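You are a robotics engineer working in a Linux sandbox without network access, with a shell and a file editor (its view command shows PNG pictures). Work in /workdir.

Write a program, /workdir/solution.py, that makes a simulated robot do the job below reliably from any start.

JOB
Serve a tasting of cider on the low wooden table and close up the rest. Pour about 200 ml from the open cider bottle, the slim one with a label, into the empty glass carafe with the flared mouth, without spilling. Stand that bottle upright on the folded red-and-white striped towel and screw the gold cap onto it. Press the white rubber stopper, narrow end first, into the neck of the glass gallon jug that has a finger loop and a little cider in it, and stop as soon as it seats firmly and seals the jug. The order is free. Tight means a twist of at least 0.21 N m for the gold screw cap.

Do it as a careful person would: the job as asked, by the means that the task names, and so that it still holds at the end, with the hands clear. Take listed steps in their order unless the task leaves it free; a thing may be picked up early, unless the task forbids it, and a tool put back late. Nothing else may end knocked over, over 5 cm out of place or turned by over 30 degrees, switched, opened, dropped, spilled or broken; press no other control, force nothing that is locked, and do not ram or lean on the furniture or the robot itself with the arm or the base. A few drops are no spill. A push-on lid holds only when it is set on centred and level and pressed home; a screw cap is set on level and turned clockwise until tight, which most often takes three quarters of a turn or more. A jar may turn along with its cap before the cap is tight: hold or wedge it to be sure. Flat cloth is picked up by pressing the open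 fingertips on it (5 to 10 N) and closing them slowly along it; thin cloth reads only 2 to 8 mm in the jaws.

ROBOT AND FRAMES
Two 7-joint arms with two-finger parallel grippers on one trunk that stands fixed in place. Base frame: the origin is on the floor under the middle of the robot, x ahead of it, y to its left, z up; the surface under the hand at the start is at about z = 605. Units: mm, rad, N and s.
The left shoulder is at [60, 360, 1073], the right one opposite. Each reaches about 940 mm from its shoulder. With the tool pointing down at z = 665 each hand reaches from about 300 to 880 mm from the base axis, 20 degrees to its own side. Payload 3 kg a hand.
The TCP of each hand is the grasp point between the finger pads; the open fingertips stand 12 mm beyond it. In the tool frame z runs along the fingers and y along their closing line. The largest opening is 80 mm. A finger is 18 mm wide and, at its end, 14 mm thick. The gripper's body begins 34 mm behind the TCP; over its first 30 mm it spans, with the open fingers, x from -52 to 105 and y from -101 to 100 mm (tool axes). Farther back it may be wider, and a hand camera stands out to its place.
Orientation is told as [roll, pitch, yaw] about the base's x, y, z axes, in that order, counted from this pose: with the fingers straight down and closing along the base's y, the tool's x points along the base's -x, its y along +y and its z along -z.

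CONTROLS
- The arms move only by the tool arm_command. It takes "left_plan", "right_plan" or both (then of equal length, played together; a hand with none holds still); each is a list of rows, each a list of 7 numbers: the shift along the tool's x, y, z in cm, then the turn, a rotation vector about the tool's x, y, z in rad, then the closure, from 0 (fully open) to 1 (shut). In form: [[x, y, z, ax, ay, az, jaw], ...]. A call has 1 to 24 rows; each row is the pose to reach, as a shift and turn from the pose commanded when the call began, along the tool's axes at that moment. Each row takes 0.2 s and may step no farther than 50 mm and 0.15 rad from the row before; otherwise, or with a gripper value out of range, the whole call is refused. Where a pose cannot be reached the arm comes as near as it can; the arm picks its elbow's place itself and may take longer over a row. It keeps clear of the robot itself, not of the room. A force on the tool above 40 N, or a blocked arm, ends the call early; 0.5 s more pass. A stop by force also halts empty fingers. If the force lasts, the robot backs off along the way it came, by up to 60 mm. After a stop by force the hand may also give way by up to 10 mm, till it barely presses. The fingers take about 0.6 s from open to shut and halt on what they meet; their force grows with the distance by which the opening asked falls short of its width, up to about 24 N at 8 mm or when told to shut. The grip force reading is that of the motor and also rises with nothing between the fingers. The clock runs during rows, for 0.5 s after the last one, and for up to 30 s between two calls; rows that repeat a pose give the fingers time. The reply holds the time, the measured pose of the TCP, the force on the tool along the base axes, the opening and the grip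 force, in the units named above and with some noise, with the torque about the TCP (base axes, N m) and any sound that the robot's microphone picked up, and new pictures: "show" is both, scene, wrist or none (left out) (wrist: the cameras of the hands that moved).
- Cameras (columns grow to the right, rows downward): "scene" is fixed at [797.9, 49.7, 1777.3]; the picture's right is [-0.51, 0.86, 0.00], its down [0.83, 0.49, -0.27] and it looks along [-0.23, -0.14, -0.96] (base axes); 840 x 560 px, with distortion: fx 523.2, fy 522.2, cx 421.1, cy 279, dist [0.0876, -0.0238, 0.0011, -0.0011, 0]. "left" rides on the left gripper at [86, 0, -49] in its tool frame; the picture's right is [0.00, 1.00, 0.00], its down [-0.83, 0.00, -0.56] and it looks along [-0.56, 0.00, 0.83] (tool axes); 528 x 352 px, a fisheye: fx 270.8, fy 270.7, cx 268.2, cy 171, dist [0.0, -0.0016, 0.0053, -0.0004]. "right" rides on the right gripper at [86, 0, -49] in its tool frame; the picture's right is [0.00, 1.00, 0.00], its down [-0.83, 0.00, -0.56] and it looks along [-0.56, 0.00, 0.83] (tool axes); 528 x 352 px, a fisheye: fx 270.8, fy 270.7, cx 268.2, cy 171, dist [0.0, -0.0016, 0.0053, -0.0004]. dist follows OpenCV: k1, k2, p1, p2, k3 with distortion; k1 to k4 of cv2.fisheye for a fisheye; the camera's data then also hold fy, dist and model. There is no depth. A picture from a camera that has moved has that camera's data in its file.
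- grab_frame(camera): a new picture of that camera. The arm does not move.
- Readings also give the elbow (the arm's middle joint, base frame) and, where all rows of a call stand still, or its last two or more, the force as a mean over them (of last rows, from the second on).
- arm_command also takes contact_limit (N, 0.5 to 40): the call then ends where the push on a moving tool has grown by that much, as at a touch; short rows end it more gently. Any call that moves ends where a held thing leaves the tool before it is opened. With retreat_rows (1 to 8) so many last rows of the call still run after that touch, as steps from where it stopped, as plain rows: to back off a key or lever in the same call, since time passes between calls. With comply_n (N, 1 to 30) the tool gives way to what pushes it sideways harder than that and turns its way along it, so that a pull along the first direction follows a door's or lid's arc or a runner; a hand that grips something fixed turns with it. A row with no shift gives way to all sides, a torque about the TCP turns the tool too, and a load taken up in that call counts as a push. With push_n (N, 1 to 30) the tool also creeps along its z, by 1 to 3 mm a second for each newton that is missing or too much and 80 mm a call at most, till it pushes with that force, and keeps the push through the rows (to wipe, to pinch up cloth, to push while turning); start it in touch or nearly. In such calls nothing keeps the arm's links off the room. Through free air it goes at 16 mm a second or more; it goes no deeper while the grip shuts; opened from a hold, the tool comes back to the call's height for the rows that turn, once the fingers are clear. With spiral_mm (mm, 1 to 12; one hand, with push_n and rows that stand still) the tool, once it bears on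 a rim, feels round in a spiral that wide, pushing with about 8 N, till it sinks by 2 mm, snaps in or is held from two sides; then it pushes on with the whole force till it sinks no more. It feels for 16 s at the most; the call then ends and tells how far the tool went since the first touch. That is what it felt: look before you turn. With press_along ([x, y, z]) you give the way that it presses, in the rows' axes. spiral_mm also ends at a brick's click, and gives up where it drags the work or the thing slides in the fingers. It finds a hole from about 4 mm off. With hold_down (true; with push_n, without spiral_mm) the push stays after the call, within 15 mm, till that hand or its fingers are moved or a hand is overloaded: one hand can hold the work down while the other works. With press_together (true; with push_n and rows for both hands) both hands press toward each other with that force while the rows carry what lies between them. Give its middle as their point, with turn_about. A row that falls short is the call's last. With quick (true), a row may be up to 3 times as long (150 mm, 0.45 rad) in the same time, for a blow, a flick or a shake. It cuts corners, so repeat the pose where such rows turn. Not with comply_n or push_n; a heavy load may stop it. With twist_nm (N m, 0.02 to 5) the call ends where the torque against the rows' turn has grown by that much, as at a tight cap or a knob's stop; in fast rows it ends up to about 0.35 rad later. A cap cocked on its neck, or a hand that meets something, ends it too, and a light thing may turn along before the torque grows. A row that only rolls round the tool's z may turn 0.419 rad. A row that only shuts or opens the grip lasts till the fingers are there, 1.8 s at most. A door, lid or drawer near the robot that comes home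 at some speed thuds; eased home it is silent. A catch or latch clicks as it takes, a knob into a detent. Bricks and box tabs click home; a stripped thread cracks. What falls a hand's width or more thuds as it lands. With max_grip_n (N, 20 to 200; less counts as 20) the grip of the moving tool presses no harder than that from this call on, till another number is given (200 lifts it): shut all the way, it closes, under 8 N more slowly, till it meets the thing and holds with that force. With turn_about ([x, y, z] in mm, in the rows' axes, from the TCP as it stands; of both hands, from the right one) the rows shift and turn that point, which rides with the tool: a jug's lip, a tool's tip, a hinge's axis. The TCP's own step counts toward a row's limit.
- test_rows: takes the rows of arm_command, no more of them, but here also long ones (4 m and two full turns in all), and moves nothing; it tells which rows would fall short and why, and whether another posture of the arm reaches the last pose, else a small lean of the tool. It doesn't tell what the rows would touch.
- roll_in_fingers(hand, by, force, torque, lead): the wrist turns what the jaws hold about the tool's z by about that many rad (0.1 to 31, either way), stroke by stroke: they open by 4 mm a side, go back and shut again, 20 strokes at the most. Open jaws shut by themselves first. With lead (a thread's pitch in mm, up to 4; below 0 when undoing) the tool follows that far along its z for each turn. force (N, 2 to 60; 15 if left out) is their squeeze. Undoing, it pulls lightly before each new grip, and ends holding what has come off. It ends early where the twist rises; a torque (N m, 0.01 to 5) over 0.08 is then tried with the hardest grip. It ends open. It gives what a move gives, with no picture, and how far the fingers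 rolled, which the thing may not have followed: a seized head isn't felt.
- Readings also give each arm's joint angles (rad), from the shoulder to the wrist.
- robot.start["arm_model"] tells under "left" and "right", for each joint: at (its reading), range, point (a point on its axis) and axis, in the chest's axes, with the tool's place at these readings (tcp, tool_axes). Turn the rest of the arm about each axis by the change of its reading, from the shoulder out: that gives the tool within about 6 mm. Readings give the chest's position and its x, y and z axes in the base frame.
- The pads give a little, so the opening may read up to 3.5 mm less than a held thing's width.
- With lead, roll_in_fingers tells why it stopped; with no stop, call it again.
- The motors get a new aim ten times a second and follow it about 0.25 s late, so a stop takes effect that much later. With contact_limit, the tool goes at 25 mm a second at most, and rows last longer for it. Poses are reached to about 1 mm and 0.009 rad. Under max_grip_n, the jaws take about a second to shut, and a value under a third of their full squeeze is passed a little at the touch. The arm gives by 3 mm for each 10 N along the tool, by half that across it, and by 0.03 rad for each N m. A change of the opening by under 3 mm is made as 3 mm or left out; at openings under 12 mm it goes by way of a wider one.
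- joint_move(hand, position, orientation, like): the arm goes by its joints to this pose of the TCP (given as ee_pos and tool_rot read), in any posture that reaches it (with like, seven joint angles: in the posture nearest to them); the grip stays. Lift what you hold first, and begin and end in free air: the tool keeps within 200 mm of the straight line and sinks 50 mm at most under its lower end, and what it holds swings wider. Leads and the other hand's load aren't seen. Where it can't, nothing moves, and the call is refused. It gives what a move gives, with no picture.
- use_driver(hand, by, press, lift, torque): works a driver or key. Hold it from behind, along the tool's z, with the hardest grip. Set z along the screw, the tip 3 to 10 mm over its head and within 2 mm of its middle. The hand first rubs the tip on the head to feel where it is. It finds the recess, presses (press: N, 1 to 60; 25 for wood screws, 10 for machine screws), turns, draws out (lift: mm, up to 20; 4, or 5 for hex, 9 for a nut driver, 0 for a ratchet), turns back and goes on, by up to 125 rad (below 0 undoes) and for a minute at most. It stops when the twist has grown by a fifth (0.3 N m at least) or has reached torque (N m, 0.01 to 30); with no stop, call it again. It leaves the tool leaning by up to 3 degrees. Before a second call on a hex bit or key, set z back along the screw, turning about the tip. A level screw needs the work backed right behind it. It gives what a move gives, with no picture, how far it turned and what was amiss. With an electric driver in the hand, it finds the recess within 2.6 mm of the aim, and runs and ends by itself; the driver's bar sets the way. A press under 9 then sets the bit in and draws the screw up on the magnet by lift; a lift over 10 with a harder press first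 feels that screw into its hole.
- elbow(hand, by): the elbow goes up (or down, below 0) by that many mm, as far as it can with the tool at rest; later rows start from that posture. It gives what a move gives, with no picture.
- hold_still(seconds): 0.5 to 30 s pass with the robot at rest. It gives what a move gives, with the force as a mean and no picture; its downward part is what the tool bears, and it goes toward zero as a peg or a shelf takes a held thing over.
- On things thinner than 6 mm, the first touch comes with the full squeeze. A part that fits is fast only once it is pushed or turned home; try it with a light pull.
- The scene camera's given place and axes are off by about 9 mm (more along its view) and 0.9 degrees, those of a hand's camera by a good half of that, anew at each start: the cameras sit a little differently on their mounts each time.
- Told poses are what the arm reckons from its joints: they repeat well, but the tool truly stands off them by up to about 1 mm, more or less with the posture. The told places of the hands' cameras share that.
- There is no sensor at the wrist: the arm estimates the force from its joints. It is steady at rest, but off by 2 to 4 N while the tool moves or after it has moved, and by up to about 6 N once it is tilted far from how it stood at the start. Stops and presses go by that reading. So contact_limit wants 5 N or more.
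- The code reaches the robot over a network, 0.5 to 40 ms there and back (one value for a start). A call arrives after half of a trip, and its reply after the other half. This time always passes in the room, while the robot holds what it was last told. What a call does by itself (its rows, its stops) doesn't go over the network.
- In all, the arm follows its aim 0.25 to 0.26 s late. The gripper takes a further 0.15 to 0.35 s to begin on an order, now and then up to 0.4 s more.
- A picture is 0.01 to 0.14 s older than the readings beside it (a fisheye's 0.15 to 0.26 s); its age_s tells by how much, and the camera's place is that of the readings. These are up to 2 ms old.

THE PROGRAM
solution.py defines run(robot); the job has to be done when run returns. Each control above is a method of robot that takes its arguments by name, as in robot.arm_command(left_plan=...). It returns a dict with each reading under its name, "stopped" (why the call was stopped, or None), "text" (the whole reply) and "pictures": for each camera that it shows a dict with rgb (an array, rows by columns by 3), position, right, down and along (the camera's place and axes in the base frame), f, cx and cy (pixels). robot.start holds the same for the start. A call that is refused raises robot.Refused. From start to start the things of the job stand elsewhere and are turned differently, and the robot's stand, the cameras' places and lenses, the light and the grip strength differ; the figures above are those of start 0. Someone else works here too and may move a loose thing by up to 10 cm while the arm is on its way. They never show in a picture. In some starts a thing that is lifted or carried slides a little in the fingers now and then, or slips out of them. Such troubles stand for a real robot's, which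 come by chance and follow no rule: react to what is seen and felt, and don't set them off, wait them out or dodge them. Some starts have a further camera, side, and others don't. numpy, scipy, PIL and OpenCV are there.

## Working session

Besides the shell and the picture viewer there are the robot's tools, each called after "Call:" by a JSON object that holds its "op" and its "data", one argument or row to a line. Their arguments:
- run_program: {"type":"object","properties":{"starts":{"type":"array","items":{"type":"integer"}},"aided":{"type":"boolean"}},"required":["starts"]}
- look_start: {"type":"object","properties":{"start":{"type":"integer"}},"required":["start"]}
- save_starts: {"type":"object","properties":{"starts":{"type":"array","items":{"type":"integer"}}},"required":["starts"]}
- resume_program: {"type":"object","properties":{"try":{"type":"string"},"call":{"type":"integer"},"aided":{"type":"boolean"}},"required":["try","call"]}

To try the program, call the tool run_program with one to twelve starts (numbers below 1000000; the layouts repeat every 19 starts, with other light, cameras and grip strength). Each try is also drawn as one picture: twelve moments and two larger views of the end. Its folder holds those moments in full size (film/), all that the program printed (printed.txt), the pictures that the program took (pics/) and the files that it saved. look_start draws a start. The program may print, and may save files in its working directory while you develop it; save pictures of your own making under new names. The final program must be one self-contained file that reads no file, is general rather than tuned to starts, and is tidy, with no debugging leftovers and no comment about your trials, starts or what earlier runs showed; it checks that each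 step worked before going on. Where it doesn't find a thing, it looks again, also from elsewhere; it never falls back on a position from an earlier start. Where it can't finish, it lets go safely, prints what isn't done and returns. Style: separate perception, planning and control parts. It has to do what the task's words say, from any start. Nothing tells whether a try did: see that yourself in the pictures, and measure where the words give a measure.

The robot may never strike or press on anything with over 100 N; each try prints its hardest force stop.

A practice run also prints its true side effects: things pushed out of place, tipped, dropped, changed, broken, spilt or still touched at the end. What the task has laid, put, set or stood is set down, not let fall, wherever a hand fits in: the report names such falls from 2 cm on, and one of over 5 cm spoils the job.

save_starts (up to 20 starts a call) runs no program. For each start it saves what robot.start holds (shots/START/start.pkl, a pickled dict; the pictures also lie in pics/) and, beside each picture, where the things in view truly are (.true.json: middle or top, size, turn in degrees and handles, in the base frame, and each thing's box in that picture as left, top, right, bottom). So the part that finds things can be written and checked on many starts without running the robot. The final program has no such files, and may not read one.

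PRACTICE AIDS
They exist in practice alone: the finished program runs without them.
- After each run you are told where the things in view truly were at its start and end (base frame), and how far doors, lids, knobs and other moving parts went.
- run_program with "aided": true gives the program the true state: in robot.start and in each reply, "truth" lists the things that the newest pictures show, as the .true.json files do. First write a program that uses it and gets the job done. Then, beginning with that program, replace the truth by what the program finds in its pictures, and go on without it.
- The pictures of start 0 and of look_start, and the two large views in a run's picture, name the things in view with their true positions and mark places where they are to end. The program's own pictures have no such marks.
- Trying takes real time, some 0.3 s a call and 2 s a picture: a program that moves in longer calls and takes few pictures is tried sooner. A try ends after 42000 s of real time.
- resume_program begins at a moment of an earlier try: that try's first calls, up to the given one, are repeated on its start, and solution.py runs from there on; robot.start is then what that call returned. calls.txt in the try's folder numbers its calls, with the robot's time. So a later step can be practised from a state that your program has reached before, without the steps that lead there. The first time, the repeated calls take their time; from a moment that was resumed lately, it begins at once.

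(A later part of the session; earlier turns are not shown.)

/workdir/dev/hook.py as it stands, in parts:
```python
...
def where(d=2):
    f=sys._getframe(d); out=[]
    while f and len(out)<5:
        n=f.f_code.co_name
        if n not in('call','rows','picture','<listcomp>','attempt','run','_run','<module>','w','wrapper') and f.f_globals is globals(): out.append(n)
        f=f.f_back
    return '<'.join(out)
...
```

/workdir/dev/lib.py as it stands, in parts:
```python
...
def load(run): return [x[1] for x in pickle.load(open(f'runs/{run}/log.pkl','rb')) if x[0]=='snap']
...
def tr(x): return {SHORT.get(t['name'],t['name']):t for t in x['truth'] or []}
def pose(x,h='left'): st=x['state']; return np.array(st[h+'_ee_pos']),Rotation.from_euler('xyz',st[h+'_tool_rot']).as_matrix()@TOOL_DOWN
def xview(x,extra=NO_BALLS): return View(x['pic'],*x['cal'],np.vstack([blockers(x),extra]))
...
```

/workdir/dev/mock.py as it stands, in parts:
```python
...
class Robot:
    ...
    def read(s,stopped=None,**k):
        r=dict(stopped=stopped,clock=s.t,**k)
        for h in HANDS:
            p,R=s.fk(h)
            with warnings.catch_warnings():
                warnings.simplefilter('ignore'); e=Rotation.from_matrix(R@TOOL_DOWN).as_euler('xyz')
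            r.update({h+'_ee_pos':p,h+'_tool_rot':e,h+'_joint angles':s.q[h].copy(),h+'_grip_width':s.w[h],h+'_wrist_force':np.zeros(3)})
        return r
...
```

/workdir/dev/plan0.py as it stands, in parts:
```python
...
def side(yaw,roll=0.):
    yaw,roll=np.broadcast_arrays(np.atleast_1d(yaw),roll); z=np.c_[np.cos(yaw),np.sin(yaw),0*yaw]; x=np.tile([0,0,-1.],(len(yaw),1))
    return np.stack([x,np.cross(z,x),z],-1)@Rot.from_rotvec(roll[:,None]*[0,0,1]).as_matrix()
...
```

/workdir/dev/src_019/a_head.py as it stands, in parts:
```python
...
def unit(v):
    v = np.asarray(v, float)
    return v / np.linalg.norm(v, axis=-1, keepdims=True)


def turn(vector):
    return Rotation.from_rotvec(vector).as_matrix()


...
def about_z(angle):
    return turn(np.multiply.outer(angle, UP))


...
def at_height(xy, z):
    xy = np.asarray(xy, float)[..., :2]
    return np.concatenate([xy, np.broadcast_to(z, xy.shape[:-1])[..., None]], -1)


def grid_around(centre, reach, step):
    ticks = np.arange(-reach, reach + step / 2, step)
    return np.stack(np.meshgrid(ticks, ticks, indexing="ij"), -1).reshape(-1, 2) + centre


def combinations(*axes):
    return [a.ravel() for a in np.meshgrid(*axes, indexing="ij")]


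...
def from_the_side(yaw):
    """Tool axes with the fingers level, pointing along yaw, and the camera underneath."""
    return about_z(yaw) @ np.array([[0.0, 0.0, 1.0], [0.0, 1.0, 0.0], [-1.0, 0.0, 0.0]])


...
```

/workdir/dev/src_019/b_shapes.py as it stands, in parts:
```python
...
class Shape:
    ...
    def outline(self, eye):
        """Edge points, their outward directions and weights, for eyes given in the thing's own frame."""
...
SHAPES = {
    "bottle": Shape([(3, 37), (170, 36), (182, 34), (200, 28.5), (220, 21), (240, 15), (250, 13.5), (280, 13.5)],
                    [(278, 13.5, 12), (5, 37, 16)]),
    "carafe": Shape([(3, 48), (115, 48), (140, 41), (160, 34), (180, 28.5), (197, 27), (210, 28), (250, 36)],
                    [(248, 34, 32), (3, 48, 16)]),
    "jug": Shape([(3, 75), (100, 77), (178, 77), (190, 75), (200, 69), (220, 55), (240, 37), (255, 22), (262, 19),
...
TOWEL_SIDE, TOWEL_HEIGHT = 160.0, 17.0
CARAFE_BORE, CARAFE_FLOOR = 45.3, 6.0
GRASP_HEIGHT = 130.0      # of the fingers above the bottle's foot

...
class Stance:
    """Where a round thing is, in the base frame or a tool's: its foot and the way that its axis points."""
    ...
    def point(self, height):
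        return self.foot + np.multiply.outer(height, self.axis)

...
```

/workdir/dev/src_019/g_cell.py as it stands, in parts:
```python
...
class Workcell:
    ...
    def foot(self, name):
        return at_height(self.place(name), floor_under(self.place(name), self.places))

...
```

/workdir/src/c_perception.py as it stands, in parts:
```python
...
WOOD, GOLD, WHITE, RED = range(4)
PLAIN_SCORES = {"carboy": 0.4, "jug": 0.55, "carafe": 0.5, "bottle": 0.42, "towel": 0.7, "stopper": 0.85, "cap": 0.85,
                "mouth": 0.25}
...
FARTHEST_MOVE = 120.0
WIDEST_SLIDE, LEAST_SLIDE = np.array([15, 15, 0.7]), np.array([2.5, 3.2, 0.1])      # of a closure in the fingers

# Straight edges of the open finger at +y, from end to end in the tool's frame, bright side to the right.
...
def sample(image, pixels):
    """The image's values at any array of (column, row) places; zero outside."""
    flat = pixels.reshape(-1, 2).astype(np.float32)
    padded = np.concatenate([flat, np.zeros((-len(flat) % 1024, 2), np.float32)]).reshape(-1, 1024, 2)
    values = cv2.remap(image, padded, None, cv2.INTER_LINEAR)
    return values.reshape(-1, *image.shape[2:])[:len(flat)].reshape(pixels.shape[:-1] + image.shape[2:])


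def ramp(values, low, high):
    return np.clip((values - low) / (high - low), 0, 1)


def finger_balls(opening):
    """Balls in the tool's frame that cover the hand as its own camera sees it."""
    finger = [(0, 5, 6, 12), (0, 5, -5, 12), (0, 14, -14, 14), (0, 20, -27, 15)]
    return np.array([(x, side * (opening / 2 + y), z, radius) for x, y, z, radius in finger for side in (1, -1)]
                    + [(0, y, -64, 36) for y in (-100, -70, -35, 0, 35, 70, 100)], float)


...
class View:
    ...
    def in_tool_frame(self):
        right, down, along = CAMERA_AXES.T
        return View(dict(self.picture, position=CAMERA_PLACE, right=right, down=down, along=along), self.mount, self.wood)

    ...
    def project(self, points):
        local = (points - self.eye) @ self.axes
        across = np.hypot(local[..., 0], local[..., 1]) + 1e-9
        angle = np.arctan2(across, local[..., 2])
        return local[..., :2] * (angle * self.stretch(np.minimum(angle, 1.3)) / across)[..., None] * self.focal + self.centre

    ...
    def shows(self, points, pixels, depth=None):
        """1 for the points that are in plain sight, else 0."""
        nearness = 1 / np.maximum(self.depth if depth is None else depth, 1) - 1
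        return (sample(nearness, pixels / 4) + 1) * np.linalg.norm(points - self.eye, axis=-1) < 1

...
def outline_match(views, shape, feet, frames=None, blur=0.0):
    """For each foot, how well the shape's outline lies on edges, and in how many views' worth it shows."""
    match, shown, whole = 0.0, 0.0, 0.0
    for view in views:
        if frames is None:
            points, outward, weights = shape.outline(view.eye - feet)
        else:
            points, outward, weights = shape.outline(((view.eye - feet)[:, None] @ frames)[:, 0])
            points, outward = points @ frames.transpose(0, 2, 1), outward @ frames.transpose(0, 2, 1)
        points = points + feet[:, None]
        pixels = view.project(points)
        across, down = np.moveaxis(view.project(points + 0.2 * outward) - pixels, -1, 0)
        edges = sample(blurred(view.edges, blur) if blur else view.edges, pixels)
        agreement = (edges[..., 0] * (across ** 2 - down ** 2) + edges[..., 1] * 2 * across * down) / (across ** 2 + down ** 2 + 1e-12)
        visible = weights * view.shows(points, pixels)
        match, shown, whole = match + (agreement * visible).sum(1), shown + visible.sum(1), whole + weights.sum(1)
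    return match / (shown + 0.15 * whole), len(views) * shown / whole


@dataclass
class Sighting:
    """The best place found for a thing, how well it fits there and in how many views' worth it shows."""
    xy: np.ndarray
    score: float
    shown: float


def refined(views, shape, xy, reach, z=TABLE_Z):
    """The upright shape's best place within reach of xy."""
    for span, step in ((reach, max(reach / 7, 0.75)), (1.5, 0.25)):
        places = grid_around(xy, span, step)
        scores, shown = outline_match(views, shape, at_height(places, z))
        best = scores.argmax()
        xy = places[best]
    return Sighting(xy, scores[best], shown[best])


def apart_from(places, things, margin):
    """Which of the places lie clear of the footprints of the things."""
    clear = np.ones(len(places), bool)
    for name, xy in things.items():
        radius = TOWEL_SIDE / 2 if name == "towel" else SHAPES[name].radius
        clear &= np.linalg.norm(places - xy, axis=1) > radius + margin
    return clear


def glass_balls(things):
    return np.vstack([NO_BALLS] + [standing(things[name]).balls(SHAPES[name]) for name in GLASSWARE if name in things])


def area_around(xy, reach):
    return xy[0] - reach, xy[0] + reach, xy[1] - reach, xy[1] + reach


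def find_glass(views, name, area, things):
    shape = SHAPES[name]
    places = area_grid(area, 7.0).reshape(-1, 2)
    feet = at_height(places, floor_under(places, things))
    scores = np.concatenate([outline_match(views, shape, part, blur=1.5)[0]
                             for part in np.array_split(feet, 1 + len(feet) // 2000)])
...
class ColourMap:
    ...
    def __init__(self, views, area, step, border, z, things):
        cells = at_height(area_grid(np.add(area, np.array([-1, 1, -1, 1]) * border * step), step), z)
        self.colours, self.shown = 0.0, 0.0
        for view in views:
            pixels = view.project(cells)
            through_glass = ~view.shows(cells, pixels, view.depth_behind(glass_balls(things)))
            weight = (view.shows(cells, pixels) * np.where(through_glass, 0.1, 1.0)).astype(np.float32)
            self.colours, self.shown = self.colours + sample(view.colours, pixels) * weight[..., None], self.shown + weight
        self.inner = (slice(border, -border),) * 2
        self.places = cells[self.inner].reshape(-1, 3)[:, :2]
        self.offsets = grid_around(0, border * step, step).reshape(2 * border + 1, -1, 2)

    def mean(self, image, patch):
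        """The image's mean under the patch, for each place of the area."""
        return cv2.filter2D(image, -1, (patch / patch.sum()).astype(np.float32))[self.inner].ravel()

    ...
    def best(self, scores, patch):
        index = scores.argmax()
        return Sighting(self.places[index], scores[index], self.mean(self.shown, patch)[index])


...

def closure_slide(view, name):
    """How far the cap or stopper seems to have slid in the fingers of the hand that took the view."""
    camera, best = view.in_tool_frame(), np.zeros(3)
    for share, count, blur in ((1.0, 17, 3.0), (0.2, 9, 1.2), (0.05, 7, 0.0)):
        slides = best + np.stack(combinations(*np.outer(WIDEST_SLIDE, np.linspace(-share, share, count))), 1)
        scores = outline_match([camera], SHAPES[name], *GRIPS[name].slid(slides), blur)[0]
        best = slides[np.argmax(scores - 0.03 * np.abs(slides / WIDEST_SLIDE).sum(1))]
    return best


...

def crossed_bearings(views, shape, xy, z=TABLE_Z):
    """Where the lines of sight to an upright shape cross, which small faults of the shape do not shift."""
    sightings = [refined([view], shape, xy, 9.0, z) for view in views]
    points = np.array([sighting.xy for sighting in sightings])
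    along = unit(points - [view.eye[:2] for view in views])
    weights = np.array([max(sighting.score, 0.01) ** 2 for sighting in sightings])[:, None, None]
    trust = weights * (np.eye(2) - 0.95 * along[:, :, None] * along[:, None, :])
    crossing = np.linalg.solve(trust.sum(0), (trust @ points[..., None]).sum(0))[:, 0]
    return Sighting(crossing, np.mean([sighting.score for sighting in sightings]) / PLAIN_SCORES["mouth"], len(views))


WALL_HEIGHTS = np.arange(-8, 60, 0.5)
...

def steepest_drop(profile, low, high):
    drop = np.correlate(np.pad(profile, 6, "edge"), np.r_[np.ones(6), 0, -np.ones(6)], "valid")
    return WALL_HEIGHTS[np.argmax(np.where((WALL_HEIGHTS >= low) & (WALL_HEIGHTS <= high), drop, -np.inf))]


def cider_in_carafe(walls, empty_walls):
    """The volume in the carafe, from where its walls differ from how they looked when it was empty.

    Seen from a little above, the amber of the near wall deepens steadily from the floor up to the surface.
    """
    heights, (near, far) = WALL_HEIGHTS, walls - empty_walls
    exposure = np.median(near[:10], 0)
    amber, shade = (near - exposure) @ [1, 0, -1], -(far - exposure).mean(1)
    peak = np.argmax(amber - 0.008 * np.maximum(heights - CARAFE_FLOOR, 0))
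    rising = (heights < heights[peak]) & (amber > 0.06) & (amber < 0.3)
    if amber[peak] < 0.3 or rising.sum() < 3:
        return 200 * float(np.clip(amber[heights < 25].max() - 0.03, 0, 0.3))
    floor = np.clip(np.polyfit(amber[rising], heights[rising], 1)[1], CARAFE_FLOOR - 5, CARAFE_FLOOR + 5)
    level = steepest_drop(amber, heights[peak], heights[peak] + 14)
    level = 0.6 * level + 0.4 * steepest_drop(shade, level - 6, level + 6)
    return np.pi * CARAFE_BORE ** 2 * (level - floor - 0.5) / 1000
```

```bash
cd /workdir && python3 - <<'E'
import re
def sub(f,a,b,cnt=1):
    s=open(f).read(); assert s.count(a)>=1,(f,a); open(f,'w').write(s.replace(a,b) if cnt==0 else s.replace(a,b,cnt))
def between(f,a,b,new):
    s=open(f).read(); i=s.index(a); j=s.index(b,i) if b else len(s); open(f,'w').write(s[:i]+new+s[j:])
B='src/b_shapes.py'
between(B,'@dataclass\nclass Grip:',None,'''@dataclass
class Grip:
    """How a thing is meant to sit in the tool's frame, and the opening that the fingers then read."""
    foot: tuple
    frame: np.ndarray
    width: float

    def stance(self, slide=0.0):
        """The stance after the thing has slid down along its axis."""
        return Stance(self.foot - np.multiply.outer(slide, self.frame[:, 2]), self.frame[:, 2])


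GRIPS = {
    "bottle": Grip((GRASP_HEIGHT, 0.0, 4.5), from_the_side(0.0).T, 73.0),
    "stopper": Grip((0.0, 0.0, 28.0), TOOL_DOWN, 38.0),
    "cap": Grip((0.0, 0.0, 14.5), TOOL_DOWN, 31.5),
}

''')
C='src/c_perception.py'
sub(C,'WIDEST_SLIDE, LEAST_SLIDE = np.array([15, 15, 0.7]), np.array([2.5, 3.2, 0.1])      # of a closure in the fingers\n','')
sub(C,'"towel": 0.7,','"towel": 0.8,')
sub(C,'''    """For each foot, how well the shape's outline lies on edges, and in how many views' worth it shows."""
    match, shown, whole = 0.0, 0.0, 0.0
    for view in views:
        if frames is None:
            points, outward, weights = shape.outline(view.eye - feet)
        else:
            points, outward, weights = shape.outline(((view.eye - feet)[:, None] @ frames)[:, 0])
            points, outward = points @ frames.transpose(0, 2, 1), outward @ frames.transpose(0, 2, 1)
        points = points + feet[:, None]
''','''    """For each foot, how well the shape's outline lies on edges, and in how many views' worth it shows."""
    match, shown, whole = 0.0, 0.0, 0.0
    for view in views:
        if frames is None:
            points, outward, weights = shape.outline(view.eye - feet)
        else:
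            points, outward, weights = shape.outline(((view.eye - feet)[:, None] @ frames)[:, 0])
            points, outward = points @ frames.swapaxes(-1, -2), outward @ frames.swapaxes(-1, -2)
        points = points + feet[:, None]
''')
sub(C,'np.where(through_glass, 0.1, 1.0)','np.where(through_glass, 0.15, 1.0)')
between(C,'def closure_slide(','def crossed_bearings','''@dataclass
class Attitude:
    """How a closure rests on the table: its middle, its axis's tilt from upright, and where its top points."""
    middle: np.ndarray
    tilt: float
    bearing: float
    score: float


def best_attitude(views, shape, middle, tilt, bearings):
    """The place near the middle and the bearing at which a closure with that tilt fits best."""
    for reach, step, blur in ((14.0, 2.0, 1.5), (2.5, 0.5, 0.0)):
        middles = at_height(grid_around(middle[:2], reach, step), middle[2])
        frames = about_z(bearings) @ turn([0.0, tilt, 0.0])
        scores = np.array([outline_match(views, shape, middles - shape.height / 2 * frame[:, 2], frame, blur)[0]
                           for frame in frames])
        way, place = np.unravel_index(scores.argmax(), scores.shape)
        middle, bearing = middles[place], bearings[way]
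        bearings = bearing + np.linspace(-0.2, 0.2, 7)
    return Attitude(middle, tilt, bearing, scores.max())


def closure_attitude(views, name, foot):
    """Whether the cap or stopper near a point stands upright, on its head, or lies on its side."""
    shape = SHAPES[name]
    on_end, on_side = foot + shape.height / 2 * UP, foot + shape.radii.mean() * UP
    lying = np.arctan2(shape.height, np.ptp(shape.radii))
    fits = [best_attitude(views, shape, on_end, tilt, np.zeros(1)) for tilt in (0.0, np.pi)]
    fits.append(best_attitude(views, shape, on_side, lying, np.radians(np.arange(0, 360, 15.0))))
    return max(fits, key=lambda fit: fit.score - 0.02 * (fit.tilt > 0))


def slide_of_closure(view, name):
    """How far the cap or stopper has slid down in the fingers of the hand that took the view."""
    slides, x, y = combinations(np.arange(-6, 18, 0.5), [-1.2, 0.0, 1.2], [-0.7, 0.0, 0.7])
    feet = GRIPS[name].stance(slides).foot + np.c_[x, y, 0 * x]
    scores = outline_match([view.in_tool_frame()], SHAPES[name], feet, GRIPS[name].frame, 0.8)[0]
    return slides[np.argmax(scores - 0.002 * np.abs(slides))]


def slide_by_outline(view, stance):
    """Roughly how much lower than its supposed stance the upright bottle hangs."""
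    slides, aside = combinations(np.arange(-10, 60, 1.5), np.arange(-6, 6.1, 1.5))
    feet = stance.point(-slides) + np.outer(aside, unit(np.cross(UP, view.eye - stance.foot)))
    scores, shown = outline_match([view], SHAPES["bottle"], feet)
    return slides[scores.argmax()] * (shown.mean() > 0.4)


def slide_by_cider(view, stance):
    """How far beyond its supposed foot the tilted bottle ends, going by where its cider does; 0 if that is hidden."""
    sight, heights, around = view.eye - stance.foot, np.arange(-50.0, 40.0), np.linspace(-0.7, 0.7, 15)[:, None]
    aside = unit(np.cross(stance.axis, sight))
    outermost = np.cross(aside, stance.axis) * np.sign(sight @ stance.axis)
    arcs = stance.point(heights)[:, None] + SHAPES["bottle"].radius * (np.cos(around) * outermost + np.sin(around) * aside)
    pixels = view.project(arcs)
    rise = steps_in(np.median(ramp(sample(view.tint, pixels)[..., 1], -0.25, 0.0), 1))
    end = rise.argmax()
    if rise[end] < 0.45 or view.shows(arcs, pixels)[max(end - 6, 0):end + 6].mean() < 0.8:
        return 0.0
    return BOTTLE_FLOOR - heights[end]


''')
sub(C,'''def finger_balls(''','''def steps_in(profile):
    """For each sample, how much higher the profile is after it than before it."""
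    return np.correlate(np.pad(profile, 6, "edge"), np.r_[-np.ones(6), 0, np.ones(6)] / 6, "valid")


def finger_balls(''')
between(C,'def steepest_drop','def cider_in_carafe','''def steepest_drop(profile, low, high):
    return WALL_HEIGHTS[np.argmin(np.where((WALL_HEIGHTS >= low) & (WALL_HEIGHTS <= high), steps_in(profile), np.inf))]


''')
sub(B,'CARAFE_BORE, CARAFE_FLOOR = 45.3, 6.0\n','CARAFE_BORE, CARAFE_FLOOR, BOTTLE_FLOOR = 45.3, 6.0, 11.0\n')
E
cat > dev/y5.py <<'E'
exec(open('dev/lib.py').read())
def st(x): p,R=pose(x); h=GRIPS['bottle'].stance(); return Stance(p+R@h.foot,R@h.axis)
S=pickle.load(open('dev/side.pkl','rb'))
print(np.array([slide_by_cider(xview(x),st(x))-x['true'] for x in S if ('check_aim' in x['tag'] or 'measure' in x['tag']) and x['tilt']>50]).round())
print(np.array([slide_by_outline(xview(x),st(x))-x['true'] for x in S if 'review<stand' in x['tag']]).round())
out=[]
for s in range(104,116):
    row=[]
    for x in load(f'019_start{s}'):
        n=x['gripped'].get('right')
        if x['cam']=='right' and n and n in tr(x):
            t=tr(x)[n]; p,R=pose(x,'right'); rel=R.T@(np.array(t['centre'])-p); true=rel[2]+SHAPES[n].height/2-GRIPS[n].foot[2]
            if t['tilt']<4 and R[2,2]<-.99: row.append(f"{n[0]}{slide_of_closure(xview(x),n)-true:.0f}"+(f'({true:.0f})' if abs(true)>2.5 else ''))
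    print(s,*row)
E
python3 dev/y5.py
```

```text
[ -1.  -9. -10.  -0.  -0.  -0.  -0.  -3.  -2.  -2.  -2.  -2.  -2.  -2.  -2.  -1.  -0.  -0.   3.  -0.   0.  -0.  -1.  -1.  -2.  -3.  -4.  -3.  -2.  -1.   0.  -2.  -1.  -1.  -3.  -3.]
[-8. -1. 10. -2. -2.  2.  1. -2. -4.  2. -2. -2.  6. -1. -7.  1. -2. -3.  1.  2. -1.  2. -1.  8.  1. -2. -5.  1. -4. -4. -2. -1.  8.  1. -1. -2.  1. -0.  4.]
104 s3 s4 s3 s5 s4 s4 s4 c2 c2 c2 c2 c2 c2
105 s3 s3 s3 s4 s4 s4 s4 c2 c2 c3 c2 c2 c2
106 s2 s2 s1 s2 s2 s2 s3 c2 c1 c1 c2 c2 c1
107 s3 s2 s2 s3 s3 s3 s3 c2 c3 c2 c3 c3 c2
108 s3 s2 s2 s2 s3 s3 s3 c2 c2 c1 c2 c2 c1
109 s3 s3 s1 s2 s3 s3 s3 c2 c2 c2 c1 c1 c1
110 s3(12) s2(12) s3(10) s4(11) s4(10) s4(10) c1 c2 c1 c2 c2 c1
111 s3 s3 s3 s3 s2 s2 s3 s3 s3 s3 s2 s1 s3 s3 s2 c1 c1 c2 c1 c2 c1
112 s3 s2 s3 s3 s3 s3 s3 c2 c2 c2 c2 c2 c1
113 s2 s2 s2 s3 s3 s3 s3 c2 c1 c1 c2 c2 c2
114 s3 s3 s2 s2 s2 s2 s2 c3 c3 c3 c2 c2 c2
115 c2 c2 c1 c1 c1 c1
```

```bash
cd /workdir && ls && cat mk.sh && wc -l src/* && cat src/a_head.py src/b_shapes.py
```

```text
__pycache__
dev
mk.sh
pics
runs
shots
solution.py
src
start0
#!/bin/bash
# ./mk.sh            final;  ./mk.sh hook dry   with dev parts appended
cd /workdir
cat src/[a-z]_*.py > solution.py
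for p in "$@"; do cat dev/$p.py >> solution.py; done
python3 -m py_compile solution.py && echo built
  104 src/a_head.py
  112 src/b_shapes.py
  455 src/c_perception.py
  246 src/d_plan.py
  126 src/e_moves.py
  108 src/f_control.py
  252 src/g_cell.py
  185 src/h_job.py
  126 src/i_pour.py
  177 src/j_steps.py
 1891 total
"""Pour a tasting of cider, cap the bottle, stand it on the towel and stopper the jug.

Units are mm, rad, N, s and ml. Places are in the base frame unless a name says otherwise.
"""
import warnings
from dataclasses import dataclass
from functools import cached_property

import cv2
import numpy as np
from scipy.ndimage import map_coordinates
from scipy.optimize import minimize
from scipy.spatial.transform import Rotation

HANDS = ("left", "right")
SIDE = {"left": 1.0, "right": -1.0}
OTHER = {"left": "right", "right": "left"}
TABLE_Z = 605.0
UP = np.array([0.0, 0.0, 1.0])
TOOL_DOWN = np.diag([-1.0, 1.0, -1.0])


class Trouble(Exception):
    """A step could not be done."""


class NoWay(Trouble):
    """No safe motion leads on from how things stand or are held."""


class Hopeless(Trouble):
    """Starting the step afresh would not mend it."""


# ----------------------------------------------------------------------------------------------
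# Geometry
# ----------------------------------------------------------------------------------------------

def unit(v):
    v = np.asarray(v, float)
    return v / np.linalg.norm(v, axis=-1, keepdims=True)


def turn(vector):
    return Rotation.from_rotvec(vector).as_matrix()


def turn_vector(matrix):
    return Rotation.from_matrix(matrix).as_rotvec()


def squared_up(matrix):
    return Rotation.from_matrix(matrix).as_matrix()


def about_z(angle):
    return turn(np.multiply.outer(angle, UP))


def heading(angle):
    return np.stack([np.cos(angle), np.sin(angle), np.zeros_like(angle)], -1)


def at_height(xy, z):
    xy = np.asarray(xy, float)[..., :2]
    return np.concatenate([xy, np.broadcast_to(z, xy.shape[:-1])[..., None]], -1)


def grid_around(centre, reach, step):
    ticks = np.arange(-reach, reach + step / 2, step)
    return np.stack(np.meshgrid(ticks, ticks, indexing="ij"), -1).reshape(-1, 2) + centre


def combinations(*axes):
    return [a.ravel() for a in np.meshgrid(*axes, indexing="ij")]


CAMERA_PLACE = np.array([85.8, 0.0, -47.6])
CAMERA_AXES = squared_up(np.array([[0, 1, 0], [-0.8262, 0, -0.5634], [-0.5634, 0, 0.8262]]).T)


def from_above(yaw):
    """Tool axes with the fingers straight down."""
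    return about_z(yaw) @ TOOL_DOWN


def from_the_side(yaw):
    """Tool axes with the fingers level, pointing along yaw, and the camera underneath."""
    return about_z(yaw) @ np.array([[0.0, 0.0, 1.0], [0.0, 1.0, 0.0], [-1.0, 0.0, 0.0]])


def yaw_of(axes):
    """The yaw of a tool that points down or lies level."""
    return np.arctan2(-axes[0, 1], axes[1, 1])


def looking(eye, target, picture_down):
    """Tool pose that puts the hand camera at eye, looking at target."""
    along = unit(np.subtract(target, eye))
    right = unit(np.cross(picture_down, along))
    axes = np.stack([right, np.cross(along, right), along], -1) @ CAMERA_AXES.T
    return eye - axes @ CAMERA_PLACE, axes


# ----------------------------------------------------------------------------------------------
# The things of the job
# ----------------------------------------------------------------------------------------------

class Shape:
    """A round thing: its (height, radius) profile and the (height, radius, samples) rings that show."""

    def __init__(self, profile, rings, spacing=10.0, opaque=False):
        self.heights, self.radii = np.array(profile, float).T
        self.height, self.radius = self.heights[-1], self.radii.max()
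        self.rings, self.opaque = rings, opaque
        self.levels = np.arange(self.heights[0] + spacing / 2, self.height, spacing)

    def radius_at(self, height):
        return np.interp(height, self.heights, self.radii)

    def outline(self, eye):
        """Edge points, their outward directions and weights, for eyes given in the thing's own frame."""
        bearing, distance = np.arctan2(eye[:, 1:2], eye[:, :1]), np.hypot(eye[:, :1], eye[:, 1:2]) + 1e-6
        radius = self.radius_at(self.levels)
        slope = (self.radius_at(self.levels + 2) - self.radius_at(self.levels - 2)) / 4
        facing = np.clip((radius - slope * (self.levels - eye[:, 2:])) / distance, -1, 1)
        parts = []
        for side in (1, -1):
            out = heading(bearing + side * np.arccos(facing))
            parts.append((out * radius[:, None] + np.outer(self.levels, UP), out - np.outer(slope, UP),
                          np.sqrt(1 - facing ** 2)))
        for height, ring, count in self.rings:
            around = (np.arange(count) + 0.5) * 2 * np.pi / count
            points = heading(bearing + around) * ring + height * UP
            face_on = (eye[:, 2:] - height) * (height - self.height / 2) > 0
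            shown = face_on | (np.cos(around) * distance > ring) | (not self.opaque)
            parts.append((points, np.cross(heading(bearing + around + np.pi / 2), points - eye[:, None]), shown))
        points, outward, weights = (np.concatenate(column, 1) for column in zip(*parts))
        return points, unit(outward), weights


SHAPES = {
    "bottle": Shape([(3, 37), (170, 36), (182, 34), (200, 28.5), (220, 21), (240, 15), (250, 13.5), (280, 13.5)],
                    [(278, 13.5, 12), (5, 37, 16)]),
    "carafe": Shape([(3, 48), (115, 48), (140, 41), (160, 34), (180, 28.5), (197, 27), (210, 28), (250, 36)],
                    [(248, 34, 32), (3, 48, 16)]),
    "jug": Shape([(3, 75), (100, 77), (178, 77), (190, 75), (200, 69), (220, 55), (240, 37), (255, 22), (262, 19),
                  (305, 21)], [(303, 21, 12), (28, 77, 24)]),
    "carboy": Shape([(20, 120), (300, 115), (320, 110), (340, 97), (372, 28), (430, 28)],
                    [(22, 120, 24), (107, 117, 24), (182, 115, 24), (261, 114, 24)], 20.0),
    "stopper": Shape([(0, 15.2), (32.5, 19.4)], [(32.5, 18.9, 32), (0, 15.0, 32)], 4.0, opaque=True),
    "cap": Shape([(0, 15.6), (15.5, 15.6)], [(15.5, 15.2, 32), (0, 15.6, 32)], 4.0, opaque=True),
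}
MOUTHS = {
    "bottle": Shape([(215, 22.5), (240, 14.5), (250, 12.5), (280, 12.5)], [(280, 12.3, 24)], 5.0),
    "jug": Shape([(285, 20.5), (305, 22)], [(305, 20.5, 32)], 5.0),
}
# Upright cylinders, as (radius, height), that enclose each thing.
ENVELOPES = {
    "bottle": [(37, 200), (29, 235), (17, 285)],
    "carafe": [(49, 160), (38, 250)],
    "jug": [(82, 290), (40, 326)],
    "carboy": [(128, 375), (45, 445)],
    "stopper": [(20, 34)],
    "cap": [(16, 16)],
    "towel": [(112, 18)],
    "unseen": [(190, 326)],
}
GLASSWARE = ("bottle", "carafe", "jug", "carboy")
TOWEL_SIDE, TOWEL_HEIGHT = 160.0, 17.0
CARAFE_BORE, CARAFE_FLOOR, BOTTLE_FLOOR = 45.3, 6.0, 11.0
GRASP_HEIGHT = 130.0      # of the fingers above the bottle's foot


@dataclass
class Stance:
    """Where a round thing is, in the base frame or a tool's: its foot and the way that its axis points."""
    foot: np.ndarray
    axis: np.ndarray

    def point(self, height):
        return self.foot + np.multiply.outer(height, self.axis)

    def balls(self, shape):
        heights = np.linspace(min(25.0, shape.height / 2), shape.height - 8, 1 + int(shape.height // 30))
        return np.c_[self.point(heights), shape.radius_at(heights) + 3]


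def standing(xy, z=TABLE_Z):
    return Stance(at_height(xy, z), UP)


def floor_under(places, things):
    """The height of what a thing at each of the places stands on: the table or the towel."""
    off_towel = np.linalg.norm(np.asarray(places)[..., :2] - things.get("towel", np.inf), axis=-1)
    return TABLE_Z + TOWEL_HEIGHT * (off_towel < 0.4 * TOWEL_SIDE)


@dataclass
class Grip:
    """How a thing is meant to sit in the tool's frame, and the opening that the fingers then read."""
    foot: tuple
    frame: np.ndarray
    width: float

    def stance(self, slide=0.0):
        """The stance after the thing has slid down along its axis."""
        return Stance(self.foot - np.multiply.outer(slide, self.frame[:, 2]), self.frame[:, 2])


GRIPS = {
    "bottle": Grip((GRASP_HEIGHT, 0.0, 4.5), from_the_side(0.0).T, 73.0),
    "stopper": Grip((0.0, 0.0, 28.0), TOOL_DOWN, 38.0),
    "cap": Grip((0.0, 0.0, 14.5), TOOL_DOWN, 31.5),
}
```

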